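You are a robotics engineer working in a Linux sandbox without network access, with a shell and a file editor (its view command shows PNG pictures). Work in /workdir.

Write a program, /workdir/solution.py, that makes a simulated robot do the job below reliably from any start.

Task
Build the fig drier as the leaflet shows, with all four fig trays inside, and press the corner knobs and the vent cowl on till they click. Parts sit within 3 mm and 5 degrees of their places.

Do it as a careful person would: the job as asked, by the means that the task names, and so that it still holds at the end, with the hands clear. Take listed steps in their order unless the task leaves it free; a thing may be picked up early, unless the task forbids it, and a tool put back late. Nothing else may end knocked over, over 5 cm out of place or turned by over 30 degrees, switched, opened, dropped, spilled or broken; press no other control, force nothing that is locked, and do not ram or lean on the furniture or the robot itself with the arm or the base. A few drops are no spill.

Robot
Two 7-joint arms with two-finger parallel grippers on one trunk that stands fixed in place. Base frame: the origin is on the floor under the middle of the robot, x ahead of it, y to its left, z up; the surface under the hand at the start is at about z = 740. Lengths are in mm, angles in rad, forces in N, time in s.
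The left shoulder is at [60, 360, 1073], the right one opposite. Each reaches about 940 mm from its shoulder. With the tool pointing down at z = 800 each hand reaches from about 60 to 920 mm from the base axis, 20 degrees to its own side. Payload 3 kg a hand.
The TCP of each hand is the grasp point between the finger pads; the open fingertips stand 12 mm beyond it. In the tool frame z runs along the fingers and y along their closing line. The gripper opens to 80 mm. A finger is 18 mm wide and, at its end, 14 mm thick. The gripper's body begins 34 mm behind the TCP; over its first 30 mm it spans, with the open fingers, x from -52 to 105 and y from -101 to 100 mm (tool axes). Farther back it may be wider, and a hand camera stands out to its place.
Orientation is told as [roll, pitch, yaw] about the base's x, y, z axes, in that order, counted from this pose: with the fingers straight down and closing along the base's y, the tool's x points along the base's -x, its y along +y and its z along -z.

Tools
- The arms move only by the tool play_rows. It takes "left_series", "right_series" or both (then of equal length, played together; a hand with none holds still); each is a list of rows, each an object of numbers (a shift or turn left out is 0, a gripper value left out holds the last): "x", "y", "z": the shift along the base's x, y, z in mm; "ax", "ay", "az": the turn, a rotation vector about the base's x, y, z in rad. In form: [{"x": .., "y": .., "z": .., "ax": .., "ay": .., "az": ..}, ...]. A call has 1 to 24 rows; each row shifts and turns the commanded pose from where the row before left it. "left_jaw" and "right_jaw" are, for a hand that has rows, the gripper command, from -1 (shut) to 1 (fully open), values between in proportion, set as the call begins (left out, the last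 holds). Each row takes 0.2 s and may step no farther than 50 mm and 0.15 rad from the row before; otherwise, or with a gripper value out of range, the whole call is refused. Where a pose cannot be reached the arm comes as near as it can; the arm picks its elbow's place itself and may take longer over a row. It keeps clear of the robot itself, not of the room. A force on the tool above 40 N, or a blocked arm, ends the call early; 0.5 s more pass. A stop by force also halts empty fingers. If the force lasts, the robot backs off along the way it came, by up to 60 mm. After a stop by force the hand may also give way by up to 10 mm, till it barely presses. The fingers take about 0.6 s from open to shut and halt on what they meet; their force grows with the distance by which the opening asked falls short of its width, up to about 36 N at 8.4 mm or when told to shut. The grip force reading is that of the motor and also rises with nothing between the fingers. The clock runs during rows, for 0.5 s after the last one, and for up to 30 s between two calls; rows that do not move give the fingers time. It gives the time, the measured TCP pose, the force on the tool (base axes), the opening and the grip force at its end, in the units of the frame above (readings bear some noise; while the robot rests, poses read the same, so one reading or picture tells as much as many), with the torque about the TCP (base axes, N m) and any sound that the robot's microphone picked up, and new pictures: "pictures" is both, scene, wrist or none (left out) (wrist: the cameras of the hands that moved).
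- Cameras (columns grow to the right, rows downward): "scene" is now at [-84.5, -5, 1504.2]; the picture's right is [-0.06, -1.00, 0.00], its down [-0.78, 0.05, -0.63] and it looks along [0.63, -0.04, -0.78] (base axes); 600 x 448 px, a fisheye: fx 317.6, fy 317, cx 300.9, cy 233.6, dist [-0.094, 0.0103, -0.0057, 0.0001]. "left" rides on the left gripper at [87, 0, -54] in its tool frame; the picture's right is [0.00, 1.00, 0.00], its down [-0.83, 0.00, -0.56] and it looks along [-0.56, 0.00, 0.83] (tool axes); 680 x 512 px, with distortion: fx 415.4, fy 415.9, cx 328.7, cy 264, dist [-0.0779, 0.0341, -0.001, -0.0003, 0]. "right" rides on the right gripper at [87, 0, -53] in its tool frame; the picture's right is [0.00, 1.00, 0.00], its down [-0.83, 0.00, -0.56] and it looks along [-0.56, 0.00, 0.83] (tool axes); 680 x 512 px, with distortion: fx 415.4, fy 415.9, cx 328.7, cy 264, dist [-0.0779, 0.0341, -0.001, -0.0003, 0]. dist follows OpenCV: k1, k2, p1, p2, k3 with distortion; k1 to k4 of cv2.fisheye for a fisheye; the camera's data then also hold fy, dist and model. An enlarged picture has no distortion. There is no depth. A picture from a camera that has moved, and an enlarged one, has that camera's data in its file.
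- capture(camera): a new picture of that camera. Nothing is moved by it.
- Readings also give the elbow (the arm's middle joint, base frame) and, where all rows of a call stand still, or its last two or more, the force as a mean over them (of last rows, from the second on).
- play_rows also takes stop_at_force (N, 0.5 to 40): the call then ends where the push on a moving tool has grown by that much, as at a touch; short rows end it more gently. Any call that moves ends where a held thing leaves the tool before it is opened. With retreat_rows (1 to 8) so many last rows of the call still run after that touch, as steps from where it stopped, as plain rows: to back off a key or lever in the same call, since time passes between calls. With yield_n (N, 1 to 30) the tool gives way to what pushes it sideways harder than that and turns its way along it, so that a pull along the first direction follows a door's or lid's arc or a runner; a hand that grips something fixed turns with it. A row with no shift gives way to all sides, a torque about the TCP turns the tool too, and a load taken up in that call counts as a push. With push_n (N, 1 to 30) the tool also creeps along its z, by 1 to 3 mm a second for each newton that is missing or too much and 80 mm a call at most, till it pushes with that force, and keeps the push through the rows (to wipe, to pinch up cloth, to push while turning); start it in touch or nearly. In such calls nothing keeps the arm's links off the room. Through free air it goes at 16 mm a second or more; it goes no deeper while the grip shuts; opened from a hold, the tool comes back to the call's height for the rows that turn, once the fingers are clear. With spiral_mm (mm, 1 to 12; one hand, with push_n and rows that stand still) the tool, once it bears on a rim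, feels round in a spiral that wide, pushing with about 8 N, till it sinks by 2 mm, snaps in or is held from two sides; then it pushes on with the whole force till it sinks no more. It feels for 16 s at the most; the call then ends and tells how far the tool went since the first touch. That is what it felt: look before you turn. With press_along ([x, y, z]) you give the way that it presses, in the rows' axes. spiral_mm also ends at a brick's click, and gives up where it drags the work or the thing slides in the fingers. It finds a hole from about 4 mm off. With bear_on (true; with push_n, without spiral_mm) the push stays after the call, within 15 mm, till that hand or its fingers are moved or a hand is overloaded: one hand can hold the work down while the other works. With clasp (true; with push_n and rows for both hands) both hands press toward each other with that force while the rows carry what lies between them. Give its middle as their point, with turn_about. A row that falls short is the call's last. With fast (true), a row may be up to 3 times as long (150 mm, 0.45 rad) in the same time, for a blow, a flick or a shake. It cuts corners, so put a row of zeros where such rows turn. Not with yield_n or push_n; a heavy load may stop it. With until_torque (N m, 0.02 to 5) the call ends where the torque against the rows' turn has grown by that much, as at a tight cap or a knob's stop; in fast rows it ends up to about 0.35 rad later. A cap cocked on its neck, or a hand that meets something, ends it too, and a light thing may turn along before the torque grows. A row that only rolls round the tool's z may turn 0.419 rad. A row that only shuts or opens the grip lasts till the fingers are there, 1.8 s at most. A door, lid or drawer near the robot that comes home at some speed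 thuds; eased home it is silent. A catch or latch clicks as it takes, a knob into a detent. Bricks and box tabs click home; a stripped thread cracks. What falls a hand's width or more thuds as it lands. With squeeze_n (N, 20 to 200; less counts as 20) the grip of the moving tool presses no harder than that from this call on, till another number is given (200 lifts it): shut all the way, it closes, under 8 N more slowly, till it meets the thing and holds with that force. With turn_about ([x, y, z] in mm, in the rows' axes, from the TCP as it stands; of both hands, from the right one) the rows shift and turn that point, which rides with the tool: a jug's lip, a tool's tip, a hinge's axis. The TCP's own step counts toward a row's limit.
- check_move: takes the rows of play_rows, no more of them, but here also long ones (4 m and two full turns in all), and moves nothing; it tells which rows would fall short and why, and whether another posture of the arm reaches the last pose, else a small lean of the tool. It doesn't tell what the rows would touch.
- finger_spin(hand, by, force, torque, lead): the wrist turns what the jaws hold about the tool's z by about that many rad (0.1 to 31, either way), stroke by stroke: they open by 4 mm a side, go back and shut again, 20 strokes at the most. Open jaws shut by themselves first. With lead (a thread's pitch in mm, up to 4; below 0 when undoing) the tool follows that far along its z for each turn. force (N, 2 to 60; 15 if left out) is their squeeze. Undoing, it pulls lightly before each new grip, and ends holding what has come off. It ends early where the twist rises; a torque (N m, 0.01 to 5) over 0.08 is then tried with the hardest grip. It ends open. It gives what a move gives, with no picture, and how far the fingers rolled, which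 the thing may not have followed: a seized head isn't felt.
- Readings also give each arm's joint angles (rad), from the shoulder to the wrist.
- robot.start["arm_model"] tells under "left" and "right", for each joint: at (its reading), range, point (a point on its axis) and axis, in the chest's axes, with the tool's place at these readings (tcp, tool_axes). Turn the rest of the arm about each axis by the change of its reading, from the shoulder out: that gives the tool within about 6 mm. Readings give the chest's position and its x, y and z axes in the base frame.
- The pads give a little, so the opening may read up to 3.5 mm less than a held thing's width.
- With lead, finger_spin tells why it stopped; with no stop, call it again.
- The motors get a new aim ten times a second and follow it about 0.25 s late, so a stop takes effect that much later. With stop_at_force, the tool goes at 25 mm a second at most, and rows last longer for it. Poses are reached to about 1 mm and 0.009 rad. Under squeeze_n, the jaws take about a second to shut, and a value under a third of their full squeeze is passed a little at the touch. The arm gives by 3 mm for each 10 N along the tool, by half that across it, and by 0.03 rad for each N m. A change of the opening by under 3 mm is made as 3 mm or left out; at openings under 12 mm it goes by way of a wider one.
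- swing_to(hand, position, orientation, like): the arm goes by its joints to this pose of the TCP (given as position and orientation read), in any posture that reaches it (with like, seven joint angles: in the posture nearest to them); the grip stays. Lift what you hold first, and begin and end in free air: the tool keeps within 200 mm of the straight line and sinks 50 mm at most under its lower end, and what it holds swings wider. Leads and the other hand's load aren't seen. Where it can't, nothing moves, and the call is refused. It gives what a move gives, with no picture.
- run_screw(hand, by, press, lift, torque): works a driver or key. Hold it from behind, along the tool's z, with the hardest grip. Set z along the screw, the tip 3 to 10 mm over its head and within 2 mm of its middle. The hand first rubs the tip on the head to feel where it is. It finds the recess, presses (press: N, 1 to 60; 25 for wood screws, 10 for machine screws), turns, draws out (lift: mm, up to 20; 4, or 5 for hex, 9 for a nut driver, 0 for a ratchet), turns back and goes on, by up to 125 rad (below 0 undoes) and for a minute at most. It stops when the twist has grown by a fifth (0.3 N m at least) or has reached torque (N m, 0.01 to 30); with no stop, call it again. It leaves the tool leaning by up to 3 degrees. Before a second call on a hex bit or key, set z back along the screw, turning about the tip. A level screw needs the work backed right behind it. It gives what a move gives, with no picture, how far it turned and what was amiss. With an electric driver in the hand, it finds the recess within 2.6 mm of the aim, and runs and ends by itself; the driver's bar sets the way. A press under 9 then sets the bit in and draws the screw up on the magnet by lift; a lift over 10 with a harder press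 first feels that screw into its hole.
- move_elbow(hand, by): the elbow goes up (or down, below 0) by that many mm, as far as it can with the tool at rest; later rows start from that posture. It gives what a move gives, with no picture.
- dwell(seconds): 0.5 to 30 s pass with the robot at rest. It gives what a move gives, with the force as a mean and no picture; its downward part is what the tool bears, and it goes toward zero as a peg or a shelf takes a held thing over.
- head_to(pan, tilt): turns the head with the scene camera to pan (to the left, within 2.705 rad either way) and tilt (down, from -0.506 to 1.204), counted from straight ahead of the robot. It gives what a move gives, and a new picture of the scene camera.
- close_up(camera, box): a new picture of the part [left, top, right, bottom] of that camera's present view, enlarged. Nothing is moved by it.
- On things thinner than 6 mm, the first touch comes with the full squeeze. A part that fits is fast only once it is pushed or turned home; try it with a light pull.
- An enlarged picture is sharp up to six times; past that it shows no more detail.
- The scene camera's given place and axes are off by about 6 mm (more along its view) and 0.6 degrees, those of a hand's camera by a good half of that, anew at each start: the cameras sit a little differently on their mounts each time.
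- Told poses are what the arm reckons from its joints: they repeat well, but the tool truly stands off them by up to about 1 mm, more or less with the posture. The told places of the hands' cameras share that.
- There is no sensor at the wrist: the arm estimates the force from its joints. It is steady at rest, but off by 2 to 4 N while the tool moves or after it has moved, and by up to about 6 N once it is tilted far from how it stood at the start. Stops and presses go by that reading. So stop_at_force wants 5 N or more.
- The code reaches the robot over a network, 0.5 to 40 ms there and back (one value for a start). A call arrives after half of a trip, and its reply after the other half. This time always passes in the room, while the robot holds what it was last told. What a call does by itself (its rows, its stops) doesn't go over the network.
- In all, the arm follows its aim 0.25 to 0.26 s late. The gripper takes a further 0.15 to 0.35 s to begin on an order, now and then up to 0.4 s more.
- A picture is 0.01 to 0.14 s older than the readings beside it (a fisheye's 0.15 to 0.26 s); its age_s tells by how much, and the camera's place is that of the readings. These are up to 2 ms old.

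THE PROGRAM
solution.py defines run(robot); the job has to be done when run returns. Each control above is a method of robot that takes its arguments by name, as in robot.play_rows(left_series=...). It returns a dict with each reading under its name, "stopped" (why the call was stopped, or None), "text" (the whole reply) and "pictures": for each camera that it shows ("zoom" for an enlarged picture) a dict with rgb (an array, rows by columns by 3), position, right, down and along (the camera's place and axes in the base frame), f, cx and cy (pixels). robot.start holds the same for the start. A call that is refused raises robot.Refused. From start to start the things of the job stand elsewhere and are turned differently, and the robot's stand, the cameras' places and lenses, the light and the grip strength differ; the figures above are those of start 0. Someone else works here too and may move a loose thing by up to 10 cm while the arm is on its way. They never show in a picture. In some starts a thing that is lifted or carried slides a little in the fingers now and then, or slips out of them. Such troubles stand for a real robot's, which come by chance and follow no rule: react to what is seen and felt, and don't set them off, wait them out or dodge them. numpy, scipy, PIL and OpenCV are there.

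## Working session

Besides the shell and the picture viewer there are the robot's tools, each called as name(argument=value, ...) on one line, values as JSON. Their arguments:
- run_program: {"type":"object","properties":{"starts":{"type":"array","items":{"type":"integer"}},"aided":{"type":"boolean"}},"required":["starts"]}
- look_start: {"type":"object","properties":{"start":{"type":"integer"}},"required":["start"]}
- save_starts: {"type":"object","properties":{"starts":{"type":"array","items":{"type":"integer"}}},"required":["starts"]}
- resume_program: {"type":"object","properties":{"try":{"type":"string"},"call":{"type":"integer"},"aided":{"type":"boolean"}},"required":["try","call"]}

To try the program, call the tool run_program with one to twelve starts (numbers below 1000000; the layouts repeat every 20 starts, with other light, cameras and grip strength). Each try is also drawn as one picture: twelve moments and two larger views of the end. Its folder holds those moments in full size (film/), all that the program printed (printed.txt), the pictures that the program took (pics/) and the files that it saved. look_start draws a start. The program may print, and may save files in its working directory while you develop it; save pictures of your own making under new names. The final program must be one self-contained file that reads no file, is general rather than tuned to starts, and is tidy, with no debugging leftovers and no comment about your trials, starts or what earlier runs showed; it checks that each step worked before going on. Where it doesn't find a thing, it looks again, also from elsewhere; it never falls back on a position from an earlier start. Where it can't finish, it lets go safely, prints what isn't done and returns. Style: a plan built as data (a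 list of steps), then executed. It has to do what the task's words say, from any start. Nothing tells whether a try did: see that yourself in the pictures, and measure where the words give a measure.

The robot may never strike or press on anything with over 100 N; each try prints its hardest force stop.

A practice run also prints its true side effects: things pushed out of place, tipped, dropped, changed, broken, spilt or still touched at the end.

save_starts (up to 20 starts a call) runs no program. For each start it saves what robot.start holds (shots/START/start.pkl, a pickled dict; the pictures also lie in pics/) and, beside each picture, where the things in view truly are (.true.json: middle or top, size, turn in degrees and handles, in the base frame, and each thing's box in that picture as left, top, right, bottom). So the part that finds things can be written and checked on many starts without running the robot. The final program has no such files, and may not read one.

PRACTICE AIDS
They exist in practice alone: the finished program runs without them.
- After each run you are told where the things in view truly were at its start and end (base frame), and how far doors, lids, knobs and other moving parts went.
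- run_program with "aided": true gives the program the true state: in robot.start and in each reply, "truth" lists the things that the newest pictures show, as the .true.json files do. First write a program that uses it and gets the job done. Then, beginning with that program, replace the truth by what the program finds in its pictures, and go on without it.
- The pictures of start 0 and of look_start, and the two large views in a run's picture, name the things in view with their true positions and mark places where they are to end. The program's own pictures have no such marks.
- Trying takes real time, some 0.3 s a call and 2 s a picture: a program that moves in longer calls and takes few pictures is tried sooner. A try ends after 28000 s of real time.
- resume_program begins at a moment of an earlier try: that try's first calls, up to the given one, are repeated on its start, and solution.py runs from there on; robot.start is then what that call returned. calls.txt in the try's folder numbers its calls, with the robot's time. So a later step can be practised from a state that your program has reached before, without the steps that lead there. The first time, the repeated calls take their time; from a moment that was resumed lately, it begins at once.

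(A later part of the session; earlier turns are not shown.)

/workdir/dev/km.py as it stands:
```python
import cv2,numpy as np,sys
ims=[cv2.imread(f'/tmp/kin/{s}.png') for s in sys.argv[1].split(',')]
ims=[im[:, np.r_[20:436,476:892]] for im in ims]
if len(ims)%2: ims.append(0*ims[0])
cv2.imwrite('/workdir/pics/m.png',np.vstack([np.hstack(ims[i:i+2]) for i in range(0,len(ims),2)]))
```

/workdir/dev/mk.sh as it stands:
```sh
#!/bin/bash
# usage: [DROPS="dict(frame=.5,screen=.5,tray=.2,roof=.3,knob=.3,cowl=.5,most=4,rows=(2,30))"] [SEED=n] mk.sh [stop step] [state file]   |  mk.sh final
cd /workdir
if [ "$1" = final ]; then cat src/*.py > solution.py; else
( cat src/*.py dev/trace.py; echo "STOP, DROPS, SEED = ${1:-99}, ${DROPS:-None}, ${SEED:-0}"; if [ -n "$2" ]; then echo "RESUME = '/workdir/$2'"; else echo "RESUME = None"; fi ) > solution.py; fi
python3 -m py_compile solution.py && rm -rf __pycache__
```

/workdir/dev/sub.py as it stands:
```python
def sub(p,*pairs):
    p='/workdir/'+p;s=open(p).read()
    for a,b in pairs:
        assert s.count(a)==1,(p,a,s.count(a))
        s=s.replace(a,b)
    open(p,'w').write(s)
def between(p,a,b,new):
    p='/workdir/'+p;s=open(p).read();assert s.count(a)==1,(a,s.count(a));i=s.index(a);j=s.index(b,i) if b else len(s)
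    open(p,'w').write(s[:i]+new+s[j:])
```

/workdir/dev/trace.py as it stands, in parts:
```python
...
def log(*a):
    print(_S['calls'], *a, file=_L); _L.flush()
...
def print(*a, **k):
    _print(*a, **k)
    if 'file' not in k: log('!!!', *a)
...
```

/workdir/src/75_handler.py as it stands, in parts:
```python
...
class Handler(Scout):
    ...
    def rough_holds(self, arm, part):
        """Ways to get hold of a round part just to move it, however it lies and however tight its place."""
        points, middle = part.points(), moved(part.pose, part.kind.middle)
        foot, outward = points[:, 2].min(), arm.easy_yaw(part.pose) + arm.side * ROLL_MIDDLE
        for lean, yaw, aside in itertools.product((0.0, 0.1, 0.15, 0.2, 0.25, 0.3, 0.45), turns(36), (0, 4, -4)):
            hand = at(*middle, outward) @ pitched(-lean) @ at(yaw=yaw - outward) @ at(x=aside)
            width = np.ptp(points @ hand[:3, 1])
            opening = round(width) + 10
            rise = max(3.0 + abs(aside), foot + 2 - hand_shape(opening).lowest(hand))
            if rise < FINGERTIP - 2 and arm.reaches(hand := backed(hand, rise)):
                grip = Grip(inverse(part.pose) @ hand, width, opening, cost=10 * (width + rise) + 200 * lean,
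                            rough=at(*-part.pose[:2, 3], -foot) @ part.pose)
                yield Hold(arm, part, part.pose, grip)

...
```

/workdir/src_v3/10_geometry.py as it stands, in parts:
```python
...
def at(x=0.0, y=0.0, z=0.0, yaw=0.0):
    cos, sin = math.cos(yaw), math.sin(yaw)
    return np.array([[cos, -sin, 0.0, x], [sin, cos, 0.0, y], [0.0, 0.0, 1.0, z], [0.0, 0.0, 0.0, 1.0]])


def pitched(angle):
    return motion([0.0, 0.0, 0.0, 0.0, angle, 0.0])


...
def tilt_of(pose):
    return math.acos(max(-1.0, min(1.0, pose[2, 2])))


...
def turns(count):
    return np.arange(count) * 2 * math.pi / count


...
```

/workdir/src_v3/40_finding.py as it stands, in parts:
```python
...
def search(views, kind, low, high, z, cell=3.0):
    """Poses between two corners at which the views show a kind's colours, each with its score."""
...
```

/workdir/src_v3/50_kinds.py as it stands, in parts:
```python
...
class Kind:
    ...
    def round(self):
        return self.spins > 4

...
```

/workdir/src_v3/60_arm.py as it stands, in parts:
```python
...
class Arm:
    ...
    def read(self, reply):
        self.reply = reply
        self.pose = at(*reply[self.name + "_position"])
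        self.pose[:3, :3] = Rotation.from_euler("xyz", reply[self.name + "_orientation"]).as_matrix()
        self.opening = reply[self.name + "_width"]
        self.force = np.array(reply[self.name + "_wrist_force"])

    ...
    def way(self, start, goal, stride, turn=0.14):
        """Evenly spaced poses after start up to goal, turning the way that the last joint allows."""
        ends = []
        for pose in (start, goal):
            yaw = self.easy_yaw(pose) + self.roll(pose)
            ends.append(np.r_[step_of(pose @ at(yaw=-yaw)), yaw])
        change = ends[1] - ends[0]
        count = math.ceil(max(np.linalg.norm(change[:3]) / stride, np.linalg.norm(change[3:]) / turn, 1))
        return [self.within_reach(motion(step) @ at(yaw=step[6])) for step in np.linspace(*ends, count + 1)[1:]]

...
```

```bash
cd /workdir && python3 - <<'EOF'
exec(open('/workdir/dev/sub.py').read())
sub('src/60_arm.py',("        count = math.ceil(max(np.linalg.norm(change[:3]) / stride, np.linalg.norm(change[3:]) / turn, 1))",
"        count = math.ceil(max(np.linalg.norm(change[:3]) / stride, (np.linalg.norm(change[3:6]) + abs(change[6])) / turn, 1))"))
sub('dev/km.py',("ims=[im[:, np.r_[20:436,476:892]] for im in ims]","ims=[im[:, 456:] for im in ims]\nfor im,s in zip(ims,sys.argv[1].split(',')): cv2.putText(im,s,(4,160),0,.5,(0,0,255),1)"),
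("if len(ims)%2: ims.append(0*ims[0])","while len(ims)%3: ims.append(0*ims[0])"),("np.hstack(ims[i:i+2]) for i in range(0,len(ims),2)","np.hstack(ims[i:i+3]) for i in range(0,len(ims),3)"))
EOF
python3 dev/km.py 1,10,11,12,150,161,176,4,16,17,19,148,175,185,171
```

```text
(no output)
```

View /workdir/pics/m.png

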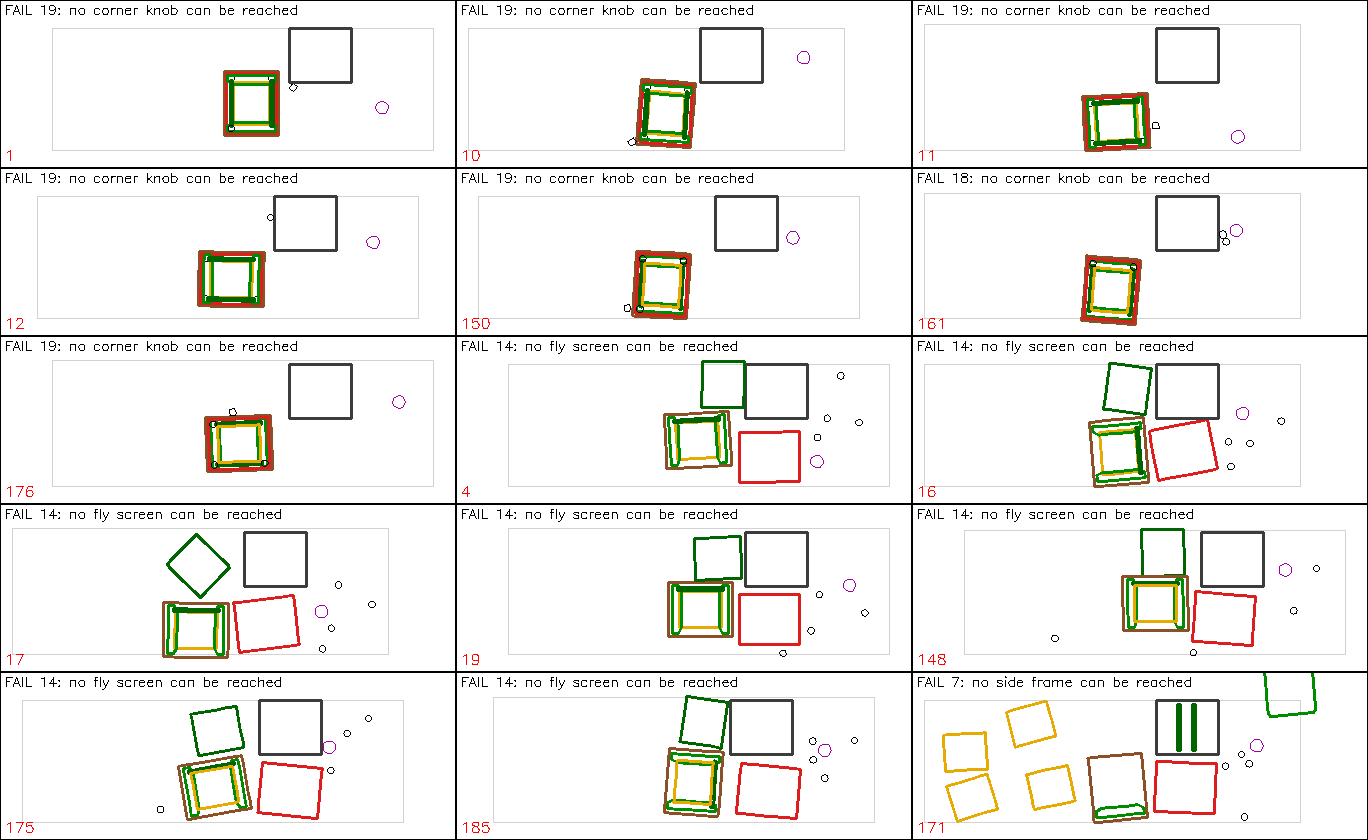

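```bash
cd /workdir && python3 - <<'EOF'
import glob,re
for f in sorted(glob.glob('runs/*/log.txt')):
    L=open(f).read().split('\n')
    for i,l in enumerate(L):
        if 'slipped out' in l:
            g=[j for j in range(i) if ' grip ' in L[j] or 'close_on' in L[j]]
            mv=[x for x in L[max(0,i-4):i] if '->' in x]
            t0=[re.search(r' t([\d.]+) ',x) for x in L[:i] if 'close_on' in x and '->' in x]
            m=re.search(r' t([\d.]+) .*-> (\[.*?\])',mv[-1]) if mv else None
            ins=next((x for x in L[i:i+120] if '!!! inspect' in x and 'True' in x),'')
            print(f[5:-8],l.split(':')[-1][5:-27],'| dt',round(float(m[1])-float(t0[-1][1]),1) if m and t0 else '?',mv[-1].split()[1][:22] if mv else '',m[2] if m else '','|',re.sub(r'.*mid ','',ins)[:34])
EOF
ls runs | sed 's/_start/ /' | awk '{print $1}' | sort | uniq -c | tr '\n' ' '
```

```text
015_start4 side frame | dt ? set_jaws<let_go [656.5, 37.0, 913.1] | 
015_start5 fig tray | dt ? set_jaws<let_go [778.2, 429.8, 787.7] | 
015_start5 fly screen | dt ? set_jaws<let_go [835.2, -229.4, 1015.2] | 
015_start7 fig tray | dt ? set_jaws<let_go [639.8, 496.9, 788.1] | 
015_start7 corner knob | dt ? set_jaws<let_go [678.8, -209.6, 974.6] | 
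022_start10 side frame | dt 6.9 set_jaws<let_go [555.2, 25.5, 931.5] | 
022_start2 corner knob | dt 5.5 set_jaws<let_go [700.4, -234.9, 943.7] | [663.1 -232.9 750.7] tilt 90 true 
028_start10 fig tray | dt 3.9 set_jaws<let_go [748.7, 455.8, 804.7] | [806.7 495.5 749.3] tilt 0 true [8
028_start10 fig tray | dt 3.8 set_jaws<let_go [737.5, 441.4, 803.5] | [803.6 474.0 749.7] tilt 0 true [8
028_start10 fig tray | dt 2.5 set_jaws<let_go [785.6, 538.2, 789.9] | [841.1 537.9 750.5] tilt 0 true [8
028_start10 corner knob | dt 5.5 set_jaws<let_go [655.4, -118.1, 919.4] | [680.4 -141.9 746.8] tilt 180 true
028_start2 fly screen | dt 2.6 set_jaws<let_go [833.8, -279.9, 912.6] | [835.5 -279.9 814.0] tilt 0 true [
028_start9 side frame | dt 2.6 set_jaws<let_go [601.1, -6.4, 924.9] | [607.7 12.9 831.5] tilt 0 true [60
033_start10 fig tray | dt 2.7 set_jaws<let_go [556.9, 495.8, 788.7] | [608.6 509.6 750.2] tilt 0 true [6
033_start15 fig tray | dt 3.9 set_jaws<let_go [764.7, 241.9, 856.4] | [850.8 262.5 750.7] tilt 0 true [8
033_start9 fig tray | dt 4.2 set_jaws<let_go [809.8, 232.8, 803.0] | [836.4 182.3 750.0] tilt 0 true [8
033_start9 fig tray | dt 2.5 set_jaws<let_go [799.2, 225.2, 788.0] | [836.7 181.3 750.1] tilt 0 true [8
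      1 002       1 003       1 004       1 005       1 006       6 007       1 008       1 009       1 010       1 011       1 012       1 013       1 014       8 015       1 016       2 017       1 018       1 019       1 020       1 021       6 022       1 023       1 024       1 025       1 026       1 027       5 028       1 029       1 030       1 031       1 032       5 033 
```

```bash
cd /workdir && cat > /tmp/e.py <<'EOF'
exec(open('/workdir/dev/sub.py').read())
sub('src/75_handler.py',
('''        for lean, yaw, aside in itertools.product((0.0, 0.1, 0.15, 0.2, 0.25, 0.3, 0.45), turns(36), (0, 4, -4)):
            hand = at(*middle, outward) @ pitched(-lean) @ at(yaw=yaw - outward) @ at(x=aside)
''','''        attitudes = [at(yaw=outward) @ pitched(-lean) @ at(yaw=yaw - outward)
                     for lean in (0.0, 0.1, 0.15, 0.2, 0.25, 0.3) for yaw in turns(36)]
        attitudes += [at(yaw=yaw) @ pitched(lean) for lean in (0.3, -0.3, 0.5, -0.5, 0.7, -0.7) for yaw in turns(36)]
        for attitude, aside in itertools.product(attitudes, (0, 4, -4)):
            hand = at(*middle) @ attitude @ at(x=aside)
'''),("+ 200 * lean,\n                            rough","+ 200 * tilt_of(hand),\n                            rough"))
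EOF
python3 /tmp/e.py; export OMP_NUM_THREADS=1 OPENBLAS_NUM_THREADS=1; (timeout 570 python3 dev/kin.py 1,10,11,12 0.25 > /tmp/k1.txt 2>&1 &  timeout 570 python3 dev/kin.py 150,161,165,176 0.12 > /tmp/k2.txt 2>&1; wait); cat /tmp/k1.txt /tmp/k2.txt | cut -c1-230; DROPS="dict(frame=.5,screen=1,most=3,rows=(3,26))" dev/mk.sh 10; cat dev/sum.sh dev/lc.sh
```

```text
1 FAIL 19: no corner knob can be reached 32s grips 15 ['drop corner knob [ 728. -216.] tilt 1.6', '19: no corner knob can be reached', '19: no corner knob can be reached'] 
10 ok 17s grips 23  
11 ok 13s grips 21  
12 FAIL 19: no corner knob can be reached 18s grips 17 ['drop side frame [842. -26.] tilt 1.6', '19: no corner knob can be reached', '19: no corner knob can be reached'] 
150 ok 18s grips 22  
161 FAIL 18: no corner knob can be reached 51s grips 16 ['moved corner knob [ 676. -507.]', '18: no corner knob can be reached', '18: no corner knob can be reached'] 
165 ok 18s grips 24  
176 FAIL 19: no corner knob can be reached 28s grips 16 ['drop corner knob [766. -17.] tilt 1.6', '19: no corner knob can be reached', '19: no corner knob can be reached'] 
#!/bin/bash
# sum.sh runprefix : one line per run plus setbacks
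for d in /workdir/runs/$1*; do echo "== $(basename $d) $(grep '=====' $d/log.txt | tail -1)"; grep -E '!!!|STOP stopped|HEARD' $d/log.txt | grep -v "'snap')\]" | sed -E 's/^([0-9]+ [^ ]+) .*(STOP|HEARD)/\1 \2/' | cut -c1-${W:-200} | head -${N:-12}; done
#!/bin/bash
# lc.sh run fromcall tocall [grep]
awk -v a=$2 -v b=$3 '$1>=a && $1<=b' /workdir/runs/$1*/log.txt | grep -E "${4:-.}" | sed -E 's/\] F \[/ F[/; s/, / /g; s/ +/ /g; s/stopped in //; s/; the commanded pose.*//' | cut -c1-${W:-210}
```

run_program(starts=[9,13,17,18,19,0], aided=true)

```text
start 9: the program ran to its end; ended at 1506 s after 827 calls; force stops 0; side effects: none; picture: runs/034_start9/film.png
truly, at the start (base frame, mm): drier base middle [865.0, -41.0, 749.0], turned -1.0 degrees; side frame middle [835.0, -186.0, 835.0], turned 90.0 degrees; side frame middle [835.0, -334.0, 835.0], turned -90.0 degrees; fly screen middle [835.0, -230.0, 815.0], turned 0.0 degrees; fly screen middle [835.0, -280.0, 815.0], turned 0.0 degrees; fig tray middle [586.0, 148.0, 749.0], turned 83.0 degrees; fig tray middle [623.0, 350.0, 749.0], turned -122.0 degrees; fig tray middle [827.0, 189.0, 749.0], turned -112.0 degrees; fig tray middle [836.0, 372.0, 749.0], turned -83.0 degrees; drier roof middle [648.0, -199.0, 752.0], turned -91.0 degrees; corner knob middle [708.0, -422.0, 750.0], turned 74.0 degrees; corner knob middle [629.0, -331.0, 750.0], turned -73.0 degrees; corner knob middle [688.0, -534.0, 750.0], turned -91.0 degrees; corner knob middle [667.0, -376.0, 750.0], turned -45.0 degrees; vent cowl middle [891.0, -473.0, 758.0], turned 64.0 degrees
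truly, at the end (base frame, mm): drier base middle [620.0, 16.0, 749.0], turned 1.0 degrees; side frame middle [542.0, 15.0, 831.0], turned -179.0 degrees; side frame middle [698.0, 18.0, 831.0], turned 1.0 degrees; fly screen middle [835.0, -235.0, 815.0], turned 0.0 degrees; fly screen middle [632.0, -107.0, 783.0], turned 103.0 degrees; fig tray middle [591.0, 521.0, 749.0], turned 180.0 degrees; fig tray middle [623.0, 350.0, 749.0], turned -122.0 degrees; fig tray middle [832.0, 190.0, 749.0], turned 180.0 degrees; fig tray middle [836.0, 372.0, 749.0], turned -83.0 degrees; drier roof middle [648.0, -200.0, 752.0], turned -91.0 degrees; vent cowl middle [891.0, -473.0, 758.0], turned 64.0 degrees
draw the base within reach: the side frame was dropped by the harness
slide the back screen down: the fly screen was dropped by the harness
slide the back screen down: the fingers missed the fly screen
slide the back screen down: the fly screen slipped out of the fingers
slide the back screen down: the fingers missed the fly screen
slide the back screen down: the fingers met something beside the fly screen
slide the back screen down: the fly screen slipped out of the fingers
slide the back screen down: the fingers missed the fly screen
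slide the back screen down: the fly screen is not where it was
slide the back screen down: the fly screen is not where it was
slide the back screen down: the fly screen is not where it was
FAILED at 9 slide the back screen down

start 13: the program ran to its end; ended at 456 s after 265 calls; force stops 0; side effects: none; picture: runs/034_start13/film.png
truly, at the start (base frame, mm): drier base middle [767.0, 49.0, 749.0], turned -86.0 degrees; side frame middle [835.0, -136.0, 835.0], turned 90.0 degrees; side frame middle [835.0, -284.0, 835.0], turned -90.0 degrees; fly screen middle [835.0, -180.0, 815.0], turned 0.0 degrees; fly screen middle [835.0, -230.0, 815.0], turned 0.0 degrees; fig tray middle [605.0, 268.0, 749.0], turned -80.0 degrees; fig tray middle [589.0, 481.0, 749.0], turned 91.0 degrees; fig tray middle [790.0, 266.0, 749.0], turned -83.0 degrees; fig tray middle [778.0, 494.0, 749.0], turned -59.0 degrees; drier roof middle [636.0, -235.0, 752.0], turned -91.0 degrees; corner knob middle [773.0, -377.0, 750.0], turned 41.0 degrees; corner knob middle [627.0, -5.0, 750.0], turned -96.0 degrees; corner knob middle [713.0, -489.0, 750.0], turned 144.0 degrees; corner knob middle [615.0, -486.0, 750.0], turned 115.0 degrees; vent cowl middle [652.0, -390.0, 758.0], turned -135.0 degrees
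truly, at the end (base frame, mm): drier base middle [629.0, 23.0, 749.0], turned -87.0 degrees; side frame middle [625.0, 100.0, 831.0], turned 94.0 degrees; side frame middle [633.0, -54.0, 831.0], turned -87.0 degrees; fly screen middle [696.0, 26.0, 828.0], turned 93.0 degrees; fly screen middle [797.0, -71.0, 759.0], turned 82.0 degrees; fig tray middle [605.0, 268.0, 749.0], turned -80.0 degrees; fig tray middle [589.0, 481.0, 749.0], turned 91.0 degrees; fig tray middle [790.0, 266.0, 749.0], turned -83.0 degrees; fig tray middle [778.0, 494.0, 749.0], turned -59.0 degrees; drier roof middle [636.0, -235.0, 752.0], turned -91.0 degrees; corner knob middle [773.0, -377.0, 750.0], turned 41.0 degrees; corner knob middle [578.0, -390.0, 750.0], turned -125.0 degrees; corner knob middle [713.0, -489.0, 750.0], turned 144.0 degrees; corner knob middle [615.0, -486.0, 750.0], turned 115.0 degrees; vent cowl middle [652.0, -390.0, 758.0], turned -135.0 degrees
slide the back screen down: the fly screen was dropped by the harness
slide the back screen down: the fly screen was dropped by the harness

start 17: the program ran to its end; ended at 534 s after 300 calls; force stops 0; side effects: none; picture: runs/034_start17/film.png
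truly, at the start (base frame, mm): drier base middle [814.0, 107.0, 749.0], turned -91.0 degrees; side frame middle [835.0, -86.0, 835.0], turned 90.0 degrees; side frame middle [835.0, -234.0, 835.0], turned -90.0 degrees; fly screen middle [835.0, -130.0, 815.0], turned 0.0 degrees; fly screen middle [835.0, -180.0, 815.0], turned 0.0 degrees; fig tray middle [632.0, 161.0, 749.0], turned -1.0 degrees; fig tray middle [643.0, 590.0, 749.0], turned -71.0 degrees; fig tray middle [793.0, 316.0, 749.0], turned -76.0 degrees; fig tray middle [860.0, 502.0, 749.0], turned -70.0 degrees; drier roof middle [621.0, -128.0, 752.0], turned -83.0 degrees; corner knob middle [685.0, -480.0, 750.0], turned -1.0 degrees; corner knob middle [617.0, 56.0, 750.0], turned -88.0 degrees; corner knob middle [606.0, -345.0, 750.0], turned -26.0 degrees; corner knob middle [750.0, -368.0, 750.0], turned 55.0 degrees; vent cowl middle [662.0, -312.0, 758.0], turned 177.0 degrees
truly, at the end (base frame, mm): drier base middle [594.0, 109.0, 749.0], turned -93.0 degrees; side frame middle [598.0, 186.0, 831.0], turned 88.0 degrees; side frame middle [590.0, 31.0, 831.0], turned -93.0 degrees; fly screen middle [835.0, -130.0, 815.0], turned 0.0 degrees; fly screen middle [661.0, 106.0, 828.0], turned 87.0 degrees; fig tray middle [621.0, 306.0, 749.0], turned 0.0 degrees; fig tray middle [643.0, 590.0, 749.0], turned -71.0 degrees; fig tray middle [793.0, 316.0, 749.0], turned -76.0 degrees; fig tray middle [860.0, 502.0, 749.0], turned -70.0 degrees; drier roof middle [621.0, -128.0, 752.0], turned -83.0 degrees; corner knob middle [685.0, -480.0, 750.0], turned -1.0 degrees; corner knob middle [546.0, -294.0, 750.0], turned -108.0 degrees; corner knob middle [606.0, -345.0, 750.0],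 turned -26.0 degrees; vent cowl middle [662.0, -312.0, 758.0], turned 177.0 degrees
draw the base within reach: the side frame was dropped by the harness
slide the back screen down: the fly screen was dropped by the harness

start 18: the program ran to its end; ended at 387 s after 220 calls; force stops 0; side effects: none; picture: runs/034_start18/film.png
truly, at the start (base frame, mm): drier base middle [793.0, 50.0, 749.0], turned 180.0 degrees; side frame middle [835.0, -136.0, 835.0], turned 90.0 degrees; side frame middle [835.0, -284.0, 835.0], turned -90.0 degrees; fly screen middle [835.0, -180.0, 815.0], turned 0.0 degrees; fly screen middle [835.0, -230.0, 815.0], turned 0.0 degrees; fig tray middle [600.0, 162.0, 749.0], turned -93.0 degrees; fig tray middle [637.0, 476.0, 749.0], turned 56.0 degrees; fig tray middle [835.0, 301.0, 749.0], turned -107.0 degrees; fig tray middle [824.0, 532.0, 749.0], turned -78.0 degrees; drier roof middle [640.0, -178.0, 752.0], turned -94.0 degrees; corner knob middle [565.0, -454.0, 750.0], turned 121.0 degrees; corner knob middle [631.0, -364.0, 750.0], turned -103.0 degrees; corner knob middle [884.0, -407.0, 750.0], turned -34.0 degrees; corner knob middle [626.0, -312.0, 750.0], turned 180.0 degrees; vent cowl middle [669.0, -435.0, 758.0], turned 109.0 degrees
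truly, at the end (base frame, mm): drier base middle [647.0, 51.0, 749.0], turned -180.0 degrees; side frame middle [570.0, 50.0, 831.0], turned 180.0 degrees; side frame middle [724.0, 52.0, 831.0], turned 0.0 degrees; fly screen middle [835.0, -180.0, 815.0], turned 0.0 degrees; fly screen middle [647.0, -16.0, 828.0], turned 0.0 degrees; fig tray middle [592.0, 226.0, 749.0], turned 0.0 degrees; fig tray middle [637.0, 476.0, 749.0], turned 56.0 degrees; fig tray middle [835.0, 301.0, 749.0], turned -107.0 degrees; fig tray middle [824.0, 532.0, 749.0], turned -78.0 degrees; drier roof middle [640.0, -178.0, 752.0], turned -94.0 degrees; corner knob middle [565.0, -454.0, 750.0], turned 121.0 degrees; corner knob middle [631.0, -364.0, 750.0], turned -103.0 degrees; corner knob middle [884.0, -407.0, 750.0], turned -34.0 degrees; corner knob middle [626.0, -312.0, 750.0], turned 180.0 degrees; vent cowl middle [669.0, -435.0, 758.0], turned 109.0 degrees
slide the back screen down: the fly screen was dropped by the harness

start 19: the program ran to its end; ended at 2002 s after 806 calls; force stops 0; side effects: none; picture: runs/034_start19/film.png
truly, at the start (base frame, mm): drier base middle [669.0, -55.0, 749.0], turned -90.0 degrees; side frame middle [835.0, -236.0, 835.0], turned 90.0 degrees; side frame middle [835.0, -384.0, 835.0], turned -90.0 degrees; fly screen middle [835.0, -280.0, 815.0], turned 0.0 degrees; fly screen middle [835.0, -330.0, 815.0], turned 0.0 degrees; fig tray middle [645.0, 181.0, 749.0], turned -96.0 degrees; fig tray middle [625.0, 429.0, 749.0], turned 104.0 degrees; fig tray middle [841.0, 173.0, 749.0], turned -94.0 degrees; fig tray middle [868.0, 393.0, 749.0], turned -4.0 degrees; drier roof middle [634.0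, -285.0, 752.0], turned -90.0 degrees; corner knob middle [597.0, -424.0, 750.0], turned 50.0 degrees; corner knob middle [522.0, -330.0, 750.0], turned -130.0 degrees; corner knob middle [718.0, -451.0, 750.0], turned -47.0 degrees; corner knob middle [657.0, -603.0, 750.0], turned 142.0 degrees; vent cowl middle [749.0, -552.0, 758.0], turned 58.0 degrees
truly, at the end (base frame, mm): drier base middle [669.0, -55.0, 749.0], turned -90.0 degrees; side frame middle [830.0, -240.0, 821.0], turned 90.0 degrees; side frame middle [1004.0, -300.0, 763.0], turned 52.0 degrees; fly screen middle [834.0, -285.0, 815.0], turned 0.0 degrees; fly screen middle [835.0, -335.0, 815.0], turned 0.0 degrees; fig tray middle [645.0, 181.0, 749.0], turned -96.0 degrees; fig tray middle [625.0, 429.0, 749.0], turned 104.0 degrees; fig tray middle [841.0, 173.0, 749.0], turned -94.0 degrees; fig tray middle [865.0, 395.0, 749.0], turned -90.0 degrees; drier roof middle [634.0, -285.0, 752.0], turned -90.0 degrees; corner knob middle [597.0, -424.0, 750.0], turned 50.0 degrees; corner knob middle [522.0, -330.0, 750.0], turned -130.0 degrees; corner knob middle [718.0, -451.0, 750.0], turned -47.0 degrees; corner knob middle [657.0, -603.0, 750.0], turned 142.0 degrees; vent cowl middle [749.0, -552.0, 758.0], turned 58.0 degrees
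peg the nearer side frame into the base: the side frame was dropped by the harness
peg the nearer side frame into the base: a side frame is nowhere to be seen
peg the nearer side frame into the base: a side frame is nowhere to be seen
peg the nearer side frame into the base: a side frame is nowhere to be seen
peg the nearer side frame into the base: the side frame is not where it was
peg the nearer side frame into the base: the side frame was dropped by the harness
peg the nearer side frame into the base: no side frame can be reached
peg the nearer side frame into the base: no side frame can be reached
peg the nearer side frame into the base: no side frame can be reached
peg the nearer side frame into the base: no side frame can be reached
FAILED at 5 peg the nearer side frame into the base

start 0: the program ran to its end; ended at 797 s after 524 calls; force stops 0; side effects: drier back is still touched; picture: runs/034_start0/film.png
truly, at the start (base frame, mm): drier base middle [759.0, -65.0, 749.0], turned 7.0 degrees; side frame middle [835.0, -236.0, 835.0], turned 90.0 degrees; side frame middle [835.0, -384.0, 835.0], turned -90.0 degrees; fly screen middle [835.0, -280.0, 815.0], turned 0.0 degrees; fly screen middle [835.0, -330.0, 815.0], turned 0.0 degrees; fig tray middle [616.0, 154.0, 749.0], turned -85.0 degrees; fig tray middle [615.0, 377.0, 749.0], turned 173.0 degrees; fig tray middle [798.0, 152.0, 749.0], turned 106.0 degrees; fig tray middle [828.0, 343.0, 749.0], turned -160.0 degrees; drier roof middle [623.0, -284.0, 752.0], turned -89.0 degrees; corner knob middle [552.0, -106.0, 750.0], turned -34.0 degrees; corner knob middle [921.0, -467.0, 750.0], turned 43.0 degrees; corner knob middle [580.0, -500.0, 750.0], turned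 2.0 degrees; corner knob middle [827.0, -459.0, 750.0], turned 3.0 degrees; vent cowl middle [624.0, -561.0, 758.0], turned 54.0 degrees
truly, at the end (base frame, mm): drier base middle [669.0, -65.0, 749.0], turned 7.0 degrees; side frame middle [592.0, -73.0, 831.0], turned -173.0 degrees; side frame middle [746.0, -56.0, 831.0], turned 7.0 degrees; fly screen middle [619.0, 258.0, 912.0], turned 71.0 degrees; fly screen middle [835.0, -330.0, 815.0], turned 0.0 degrees; fig tray middle [616.0, 154.0, 749.0], turned -85.0 degrees; fig tray middle [615.0, 377.0, 749.0], turned 173.0 degrees; fig tray middle [798.0, 152.0, 749.0], turned 106.0 degrees; fig tray middle [828.0, 343.0, 749.0], turned -160.0 degrees; drier roof middle [623.0, -284.0, 752.0], turned -89.0 degrees; corner knob middle [547.0, -442.0, 750.0], turned -70.0 degrees; vent cowl middle [624.0, -561.0, 758.0], turned 54.0 degrees
peg the nearer side frame into the base: the side frame was dropped by the harness
peg the nearer side frame into the base: the fingers missed the side frame
peg the other side frame into the base: the side frame was dropped by the harness
slide the back screen down: the fly screen was dropped by the harness
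slide the back screen down: the fly screen is not where it was
slide the back screen down: the fly screen is not where it was
slide the back screen down: the fly screen is not where it was
slide the back screen down: the fly screen is not where it was
slide the back screen down: the fly screen is not where it was
slide the back screen down: the fly screen is not where it was
slide the back screen down: the fly screen is not where it was
slide the back screen down: the fly screen is not where it was
slide the back screen down: the fly screen is not where it was
FAILED at 9 slide the back screen down
```

```bash
cd /workdir && W=190 N=60 dev/sum.sh 034_start0 | cut -c1-190; grep -n "grip \|sight_load\|fit sight" runs/034_start0/log.txt | sed -n '/SCREEN/,$p' | cut -c1-200 | head -24
```

```text
== 034_start0 343 ===== 9 slide the back screen down 626s
92 !!! harness opens the jaws side frame [740.8 -128.3 796.7]
95 !!! peg the nearer side frame into the base: the side frame was dropped by the harness
121 !!! inspect side frame True q [57.7 57.7 48.6 47.9] mid [648.1 -78.9 772.5] tilt 99 true [648.0, -80.0] z737.0 yaw7.0 tilt99 37s
137 !!! peg the nearer side frame into the base: the fingers missed the side frame
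165 !!! inspect side frame True q [61.1 61.0 45.6 45.5] mid [651.0 -80.1 772.5] tilt 100 true [651.0, -81.0] z737.0 yaw7.0 tilt100 38s
281 !!! harness opens the jaws side frame [835.7 -390.0 822.3]
284 !!! peg the other side frame into the base: the side frame was dropped by the harness
297 !!! inspect side frame True q [76.7 76.6 53.8 53.8] mid [840.9 -368.3 840.1] tilt 12 true [841.0, -369.0] z747.0 yaw-88.0 tilt12 24s
356 !!! harness opens the jaws fly screen [751.8 -198.9 819.7]
357 cross<travel HEARD', 'thud')]
359 !!! slide the back screen down: the fly screen was dropped by the harness
377 !!! inspect fly screen True q [60.7 60.5 56.5 56.3] mid [758.6 -194.5 807.1] tilt 93 true [766.0, -195.0] z740.0 yaw3.0 tilt3 18s
403 !!! slide the back screen down: the fly screen is not where it was
418 !!! slide the back screen down: the fly screen is not where it was
433 !!! slide the back screen down: the fly screen is not where it was
448 !!! slide the back screen down: the fly screen is not where it was
463 !!! slide the back screen down: the fly screen is not where it was
478 !!! slide the back screen down: the fly screen is not where it was
493 !!! slide the back screen down: the fly screen is not where it was
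508 !!! slide the back screen down: the fly screen is not where it was
524 !!! slide the back screen down: the fly screen is not where it was
524 !!! FAILED at 9 slide the back screen down
367:351   fit sight<close_on SCREEN q=0.85 [835.5 -278.8 740.5 -0.1 -0.1 89.9] d [0.9 0.3 -0.9 -0.3 -0.2 0.0] true [835.0, -280.0] z745.0 yaw0.0 tilt0
396:383   grip right fly screen 69  tilt 0.06
397:384   fit sight<close_on SCREEN q=0.81 [689.2 -198.0 810.1 70.3 73.7 69.6] d [-0.1 -1.1 0.4 -0.1 -0.2 -0.1] true [766.0, -195.0] z740.0 yaw3.0 tilt3
406:396   adj sight_load SCREEN n1 q 0.70 0.55 [-0.1 0.7 -0.9 -0.1 0.3 -0.4] at [602.9 213.9 853.5 11.2 62.0 148.0] rel [0.0 0.0 0.0 -0.0 0.0 -0.0] true [620.0, 258.0] z809.0 yaw70.0 tilt44
408:399   adj sight_load SCREEN n1 q 0.75 0.44 [-0.2 -0.4 1.0 -0.0 -0.6 -0.1] at [603.2 214.0 854.2 11.2 61.2 148.2] rel [0.0 0.0 0.0 -0.0 0.0 0.0] true [620.0, 258.0] z809.0 yaw70.0 tilt44
411:401   grip left fly screen 2  tilt 0.78
412:402   fit sight<close_on SCREEN q=0.82 [605.5 218.3 863.1 11.2 63.9 147.5] d [-0.6 2.8 9.8 1.9 0.4 0.1] true [620.0, 259.0] z809.0 yaw70.0 tilt44
419:411   adj sight_load SCREEN n1 q 0.72 0.57 [1.0 -0.3 -0.8 0.1 0.5 0.1] at [603.1 213.8 854.0 11.2 62.3 148.5] rel [0.0 0.0 0.0 -0.0 0.0 0.0] true [620.0, 258.0] z810.0 yaw70.0 tilt44
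421:414   adj sight_load SCREEN n1 q 0.67 0.55 [0.6 -0.3 1.1 -0.1 0.3 -0.3] at [602.9 213.0 855.1 11.5 62.5 148.2] rel [-0.0 0.0 0.0 -0.0 -0.0 0.0] true [620.0, 259.0] z810.0 yaw70.0 tilt44
424:416   grip left fly screen 2  tilt 0.80
425:417   fit sight<close_on SCREEN q=0.78 [605.6 217.8 863.3 11.1 64.2 148.1] d [-0.8 2.0 9.6 1.1 0.7 0.2] true [620.0, 259.0] z810.0 yaw70.0 tilt44
432:426   adj sight_load SCREEN n1 q 0.78 0.57 [-1.1 0.5 -1.7 0.1 -0.5 0.3] at [602.9 215.1 853.5 10.3 61.3 149.4] rel [0.0 0.0 0.0 -0.0 -0.0 0.0] true [619.0, 259.0] z810.0 yaw71.0 tilt45
434:429   adj sight_load SCREEN n1 q 0.73 0.46 [0.4 -0.7 0.7 -0.1 0.6 -0.3] at [602.9 213.6 854.2 10.7 62.1 148.9] rel [0.0 -0.0 -0.0 -0.0 -0.0 0.0] true [619.0, 259.0] z810.0 yaw71.0 tilt45
437:431   grip left fly screen 2  tilt 0.79
438:432   fit sight<close_on SCREEN q=0.80 [605.0 220.0 862.1 10.6 62.9 148.9] d [0.1 0.9 10.3 0.5 0.3 0.2] true [619.0, 259.0] z810.0 yaw71.0 tilt45
445:441   adj sight_load SCREEN n1 q 0.73 0.54 [0.1 0.5 0.2 0.4 -0.0 0.2] at [602.7 213.5 855.3 10.7 62.2 149.2] rel [-0.0 0.0 0.0 -0.0 -0.0 0.0] true [619.0, 259.0] z811.0 yaw71.0 tilt45
447:444   adj sight_load SCREEN n1 q 0.76 0.57 [0.1 -0.0 0.0 -0.2 -0.5 -0.2] at [603.1 214.5 855.5 10.7 61.3 149.2] rel [0.0 0.0 0.0 0.0 -0.0 -0.0] true [619.0, 259.0] z811.0 yaw71.0 tilt45
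450:446   grip left fly screen 2  tilt 0.78
451:447   fit sight<close_on SCREEN q=0.78 [606.7 222.9 864.0 10.2 61.6 149.6] d [-0.5 -0.5 12.5 0.0 0.4 0.2] true [619.0, 259.0] z811.0 yaw71.0 tilt45
458:456   adj sight_load SCREEN n1 q 0.74 0.59 [-0.3 0.1 -0.2 0.1 0.5 0.1] at [602.9 212.9 854.1 10.9 62.0 148.7] rel [0.0 -0.0 -0.0 -0.0 -0.0 -0.0] true [620.0, 258.0] z810.0 yaw71.0 tilt45
460:459   adj sight_load SCREEN n1 q 0.61 0.52 [2.5 -0.2 0.3 -0.1 1.2 -0.2] at [602.8 212.2 856.0 11.3 63.6 147.9] rel [-0.0 0.0 0.0 -0.0 -0.0 -0.0] true [620.0, 258.0] z809.0 yaw71.0 tilt45
463:461   grip left fly screen 2  tilt 0.81
464:462   fit sight<close_on SCREEN q=0.83 [605.7 218.2 862.8 10.8 63.3 148.4] d [-0.6 0.3 9.5 -0.4 0.4 0.2] true [620.0, 258.0] z809.0 yaw71.0 tilt45
471:471   adj sight_load SCREEN n1 q 0.59 0.65 [0.8 -0.3 2.4 0.2 0.3 0.3] at [602.4 211.3 858.0 11.2 63.5 148.3] rel [-0.0 0.0 0.0 0.0 0.0 -0.0] true [619.0, 257.0] z810.0 yaw70.0 tilt45
```

```bash
cd /workdir && grep "grip \|!!!\|fit sight\|sight_load" runs/034_start9/log.txt | sed -n '/harness opens the jaws fly/,$p' | cut -c1-200 | head -50; cat dev/mt.py
```

```text
284 !!! harness opens the jaws fly screen [814.7 -258.3 908.1]
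287 !!! slide the back screen down: the fly screen was dropped by the harness
307 !!! inspect fly screen True q [53.6 53.5 49.3 47.1] mid [755.3 -149.0 761.8] tilt 101 true [754.0, -149.0] z743.0 yaw23.0 tilt100 23s
313   grip right fly screen 80 pinch tilt 0.20
314   fit sight<close_on SCREEN q=0.63 [782.8 -210.7 774.3 -57.9 -84.6 -45.7] d [-0.4 -0.3 1.3 0.2 2.3 0.7] true [835.0, -235.0] z745.0 yaw0.0 tilt5
319   adj sight_load SCREEN n1 q 0.84 [0.5 1.0 -0.6 0.8 1.2 0.6] at [783.9 -209.9 800.5 -56.4 -84.6 -46.2] true [754.0, -149.0] z772.0 yaw24.0 tilt99
357   adj sight_load SCREEN n1 q 0.79 0.55 [0.8 -1.6 0.9 -0.5 -1.6 -0.2] at [692.0 -132.2 897.0 35.1 -85.0 -35.2] rel [-0.0 0.0 0.0 -0.0 0.0 0.0] true [622.0, -131.0] z838.0 yaw89.0 tilt90
360   adj sight_load SCREEN n1 q 0.80 0.69 [-0.2 -0.0 -0.3 -0.1 0.1 -0.0] at [691.9 -131.8 896.5 35.0 -84.9 -35.1] rel [0.0 0.0 0.0 0.0 -0.0 0.0] true [622.0, -131.0] z838.0 yaw89.0 tilt90
362   grip left fly screen 68  tilt 0.79
363   fit sight<close_on SCREEN q=0.78 [692.6 -131.9 896.4 33.7 -84.3 -36.2] d [-0.0 -0.2 -0.7 -1.6 -0.0 0.1] true [622.0, -131.0] z838.0 yaw89.0 tilt90
371   adj sight_load SCREEN n1 q 0.81 [-1.2 0.2 -1.3 0.5 -0.7 0.3] at [693.1 -131.1 895.6 34.8 -84.1 -35.8] true [622.0, -131.0] z837.0 yaw89.0 tilt89
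380   adj sight_load SCREEN n1 q 0.84 [0.1 -0.2 -0.4 -0.2 0.1 0.2] at [692.8 -131.3 880.2 34.7 -83.9 -35.7] true [622.0, -131.0] z822.0 yaw89.0 tilt89
419 !!! inspect fly screen True q [49.7 49.6 46.8 46.6] mid [621.5 -107.8 797.3] tilt 67 true [629.0, -113.0] z748.0 yaw97.0 tilt102 30s
426   grip right fly screen 88 pinch tilt 0.46
427   fit sight<close_on SCREEN q=0.91 [630.0 -169.1 766.2 -41.2 -62.9 -86.0] d [-4.8 -0.6 0.9 -0.0 0.1 -2.6] true [629.0, -113.0] z748.0 yaw97.0 tilt102
433 !!! slide the back screen down: the fingers missed the fly screen
469 !!! inspect fly screen True q [47.3 45.9 45.0 44.8] mid [622.6 -109.4 799.9] tilt 56 true [630.0, -114.0] z748.0 yaw97.0 tilt91 36s
478   grip right fly screen 86 pinch tilt 0.60
479   fit sight<close_on SCREEN q=0.46 [630.5 -167.9 761.5 -39.7 -45.3 -74.4] d [1.5 -0.3 -0.4 0.0 0.2 1.5] true [630.0, -114.0] z748.0 yaw97.0 tilt91
487 !!! slide the back screen down: the fly screen slipped out of the fingers
522 !!! inspect fly screen True q [43.8 41.1 40.8 39.9] mid [637.4 -110.2 798.7] tilt 57 true [629.0, -116.0] z748.0 yaw96.0 tilt90 30s
531   grip right fly screen 86 pinch tilt 0.58
532   fit sight<close_on SCREEN q=0.62 [644.8 -168.4 760.3 -41.3 -44.9 -73.6] d [0.1 0.2 -0.1 0.0 0.2 3.2] true [629.0, -116.0] z748.0 yaw96.0 tilt90
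538 !!! slide the back screen down: the fingers missed the fly screen
573 !!! inspect fly screen True q [47.6 47.5 43.8 43.1] mid [633.2 -104.0 784.8] tilt 68 true [625.0, -110.0] z748.0 yaw95.0 tilt90 31s
580   grip right fly screen 88 pinch tilt 0.39
581   fit sight<close_on SCREEN q=0.69 [640.8 -165.8 752.3 -49.0 -55.0 -74.6] d [-6.6 1.4 0.1 -0.1 0.1 -0.2] true [625.0, -110.0] z748.0 yaw95.0 tilt90
584 !!! slide the back screen down: the fingers met something beside the fly screen
621 !!! inspect fly screen True q [45.5 45.1 44.6 44.6] mid [626.9 -110.5 781.7] tilt 92 true [626.0, -110.0] z748.0 yaw95.0 tilt91 30s
628   grip right fly screen 86 pinch tilt 0.37
629   fit sight<close_on SCREEN q=0.67 [697.3 -103.2 784.9 19.5 -89.6 -11.2] d [0.5 1.9 -0.8 0.3 0.2 1.9] true [626.0, -110.0] z748.0 yaw95.0 tilt91
637   adj sight_load SCREEN n1 q 0.82 [-1.5 -0.0 10.3 -10.3 -6.7 -0.6] at [697.2 -117.2 843.0 23.8 -98.7 -18.7] true [626.0, -107.0] z775.0 yaw96.0 tilt88
642 !!! slide the back screen down: the fly screen slipped out of the fingers
678 !!! inspect fly screen True q [46.9 46.6 40.1 40.0] mid [633.3 -108.4 782.0] tilt 106 true [632.0, -107.0] z748.0 yaw102.0 tilt106 29s
685   grip right fly screen 80 pinch tilt 0.32
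686   fit sight<close_on SCREEN q=0.65 [698.8 -95.7 800.0 16.9 -102.4 0.6] d [-1.4 1.5 0.9 -0.0 2.3 -0.1] true [632.0, -107.0] z748.0 yaw102.0 tilt106
691 !!! slide the back screen down: the fingers missed the fly screen
728 !!! inspect fly screen True q [44.5 44.4 43.4 43.4] mid [633.1 -107.9 782.2] tilt 100 true [632.0, -107.0] z748.0 yaw103.0 tilt99 31s
735   grip right fly screen 78 pinch tilt 0.32
736   fit sight<close_on SCREEN q=0.78 [692.2 -97.7 797.8 22.4 -95.9 -3.2] d [5.1 0.5 8.2 -0.0 1.5 0.4] true [632.0, -107.0] z748.0 yaw103.0 tilt99
737 !!! slide the back screen down: the fly screen is not where it was
772 !!! inspect fly screen True q [46.6 46.6 42.7 40.6] mid [633.1 -108.0 782.3] tilt 100 true [632.0, -107.0] z748.0 yaw103.0 tilt99 31s
780   grip right fly screen 78 pinch tilt 0.32
781   fit sight<close_on SCREEN q=0.95 [692.7 -97.4 797.2 22.2 -95.7 -3.0] d [4.4 0.5 7.8 -0.1 1.7 0.2] true [632.0, -107.0] z748.0 yaw103.0 tilt99
782 !!! slide the back screen down: the fly screen is not where it was
818 !!! inspect fly screen True q [42.8 42.7 42.0 41.7] mid [633.5 -107.9 782.9] tilt 100 true [632.0, -107.0] z748.0 yaw103.0 tilt99 32s
825   grip right fly screen 78 pinch tilt 0.31
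826   fit sight<close_on SCREEN q=0.94 [692.8 -97.3 797.8 22.2 -95.6 -3.0] d [4.6 0.7 8.0 0.0 1.4 0.2] true [632.0, -107.0] z748.0 yaw103.0 tilt99
827 !!! slide the back screen down: the fly screen is not where it was
827 !!! FAILED at 9 slide the back screen down
import sys,glob,cv2,numpy as np
# mt.py run cols scale n1 n2 ... (overlay numbers, or pN for raw picture N, or fN for film frame)
run=glob.glob('/workdir/runs/'+sys.argv[1]+'*')[0];cols=int(sys.argv[2]);sc=float(sys.argv[3]);ims=[]
for a in sys.argv[4:]:
    fs=sorted(glob.glob(f'{run}/pics/{int(a[1:]):03d}_*.png') if a[0]=='p' else glob.glob(f'{run}/film/{int(a[1:]):02d}*.png') if a[0]=='f' else glob.glob(f'{run}/o{int(a):04d}_*.jpg'))
    for f in fs:
        im=cv2.imread(f)
        if a[0]=='p' and im.shape[1]==680: im=im[::-1,::-1]
        im=cv2.resize(im,(680,512)).copy();cv2.putText(im,f.split('/')[-1],(4,16),0,.55,(255,255,0),2);ims.append(im)
while len(ims)%cols: ims.append(0*ims[0])
cv2.imwrite('/workdir/pics/m.png',cv2.resize(np.vstack([np.hstack(ims[i:i+cols]) for i in range(0,len(ims),cols)]),None,fx=sc,fy=sc,interpolation=cv2.INTER_AREA))
```

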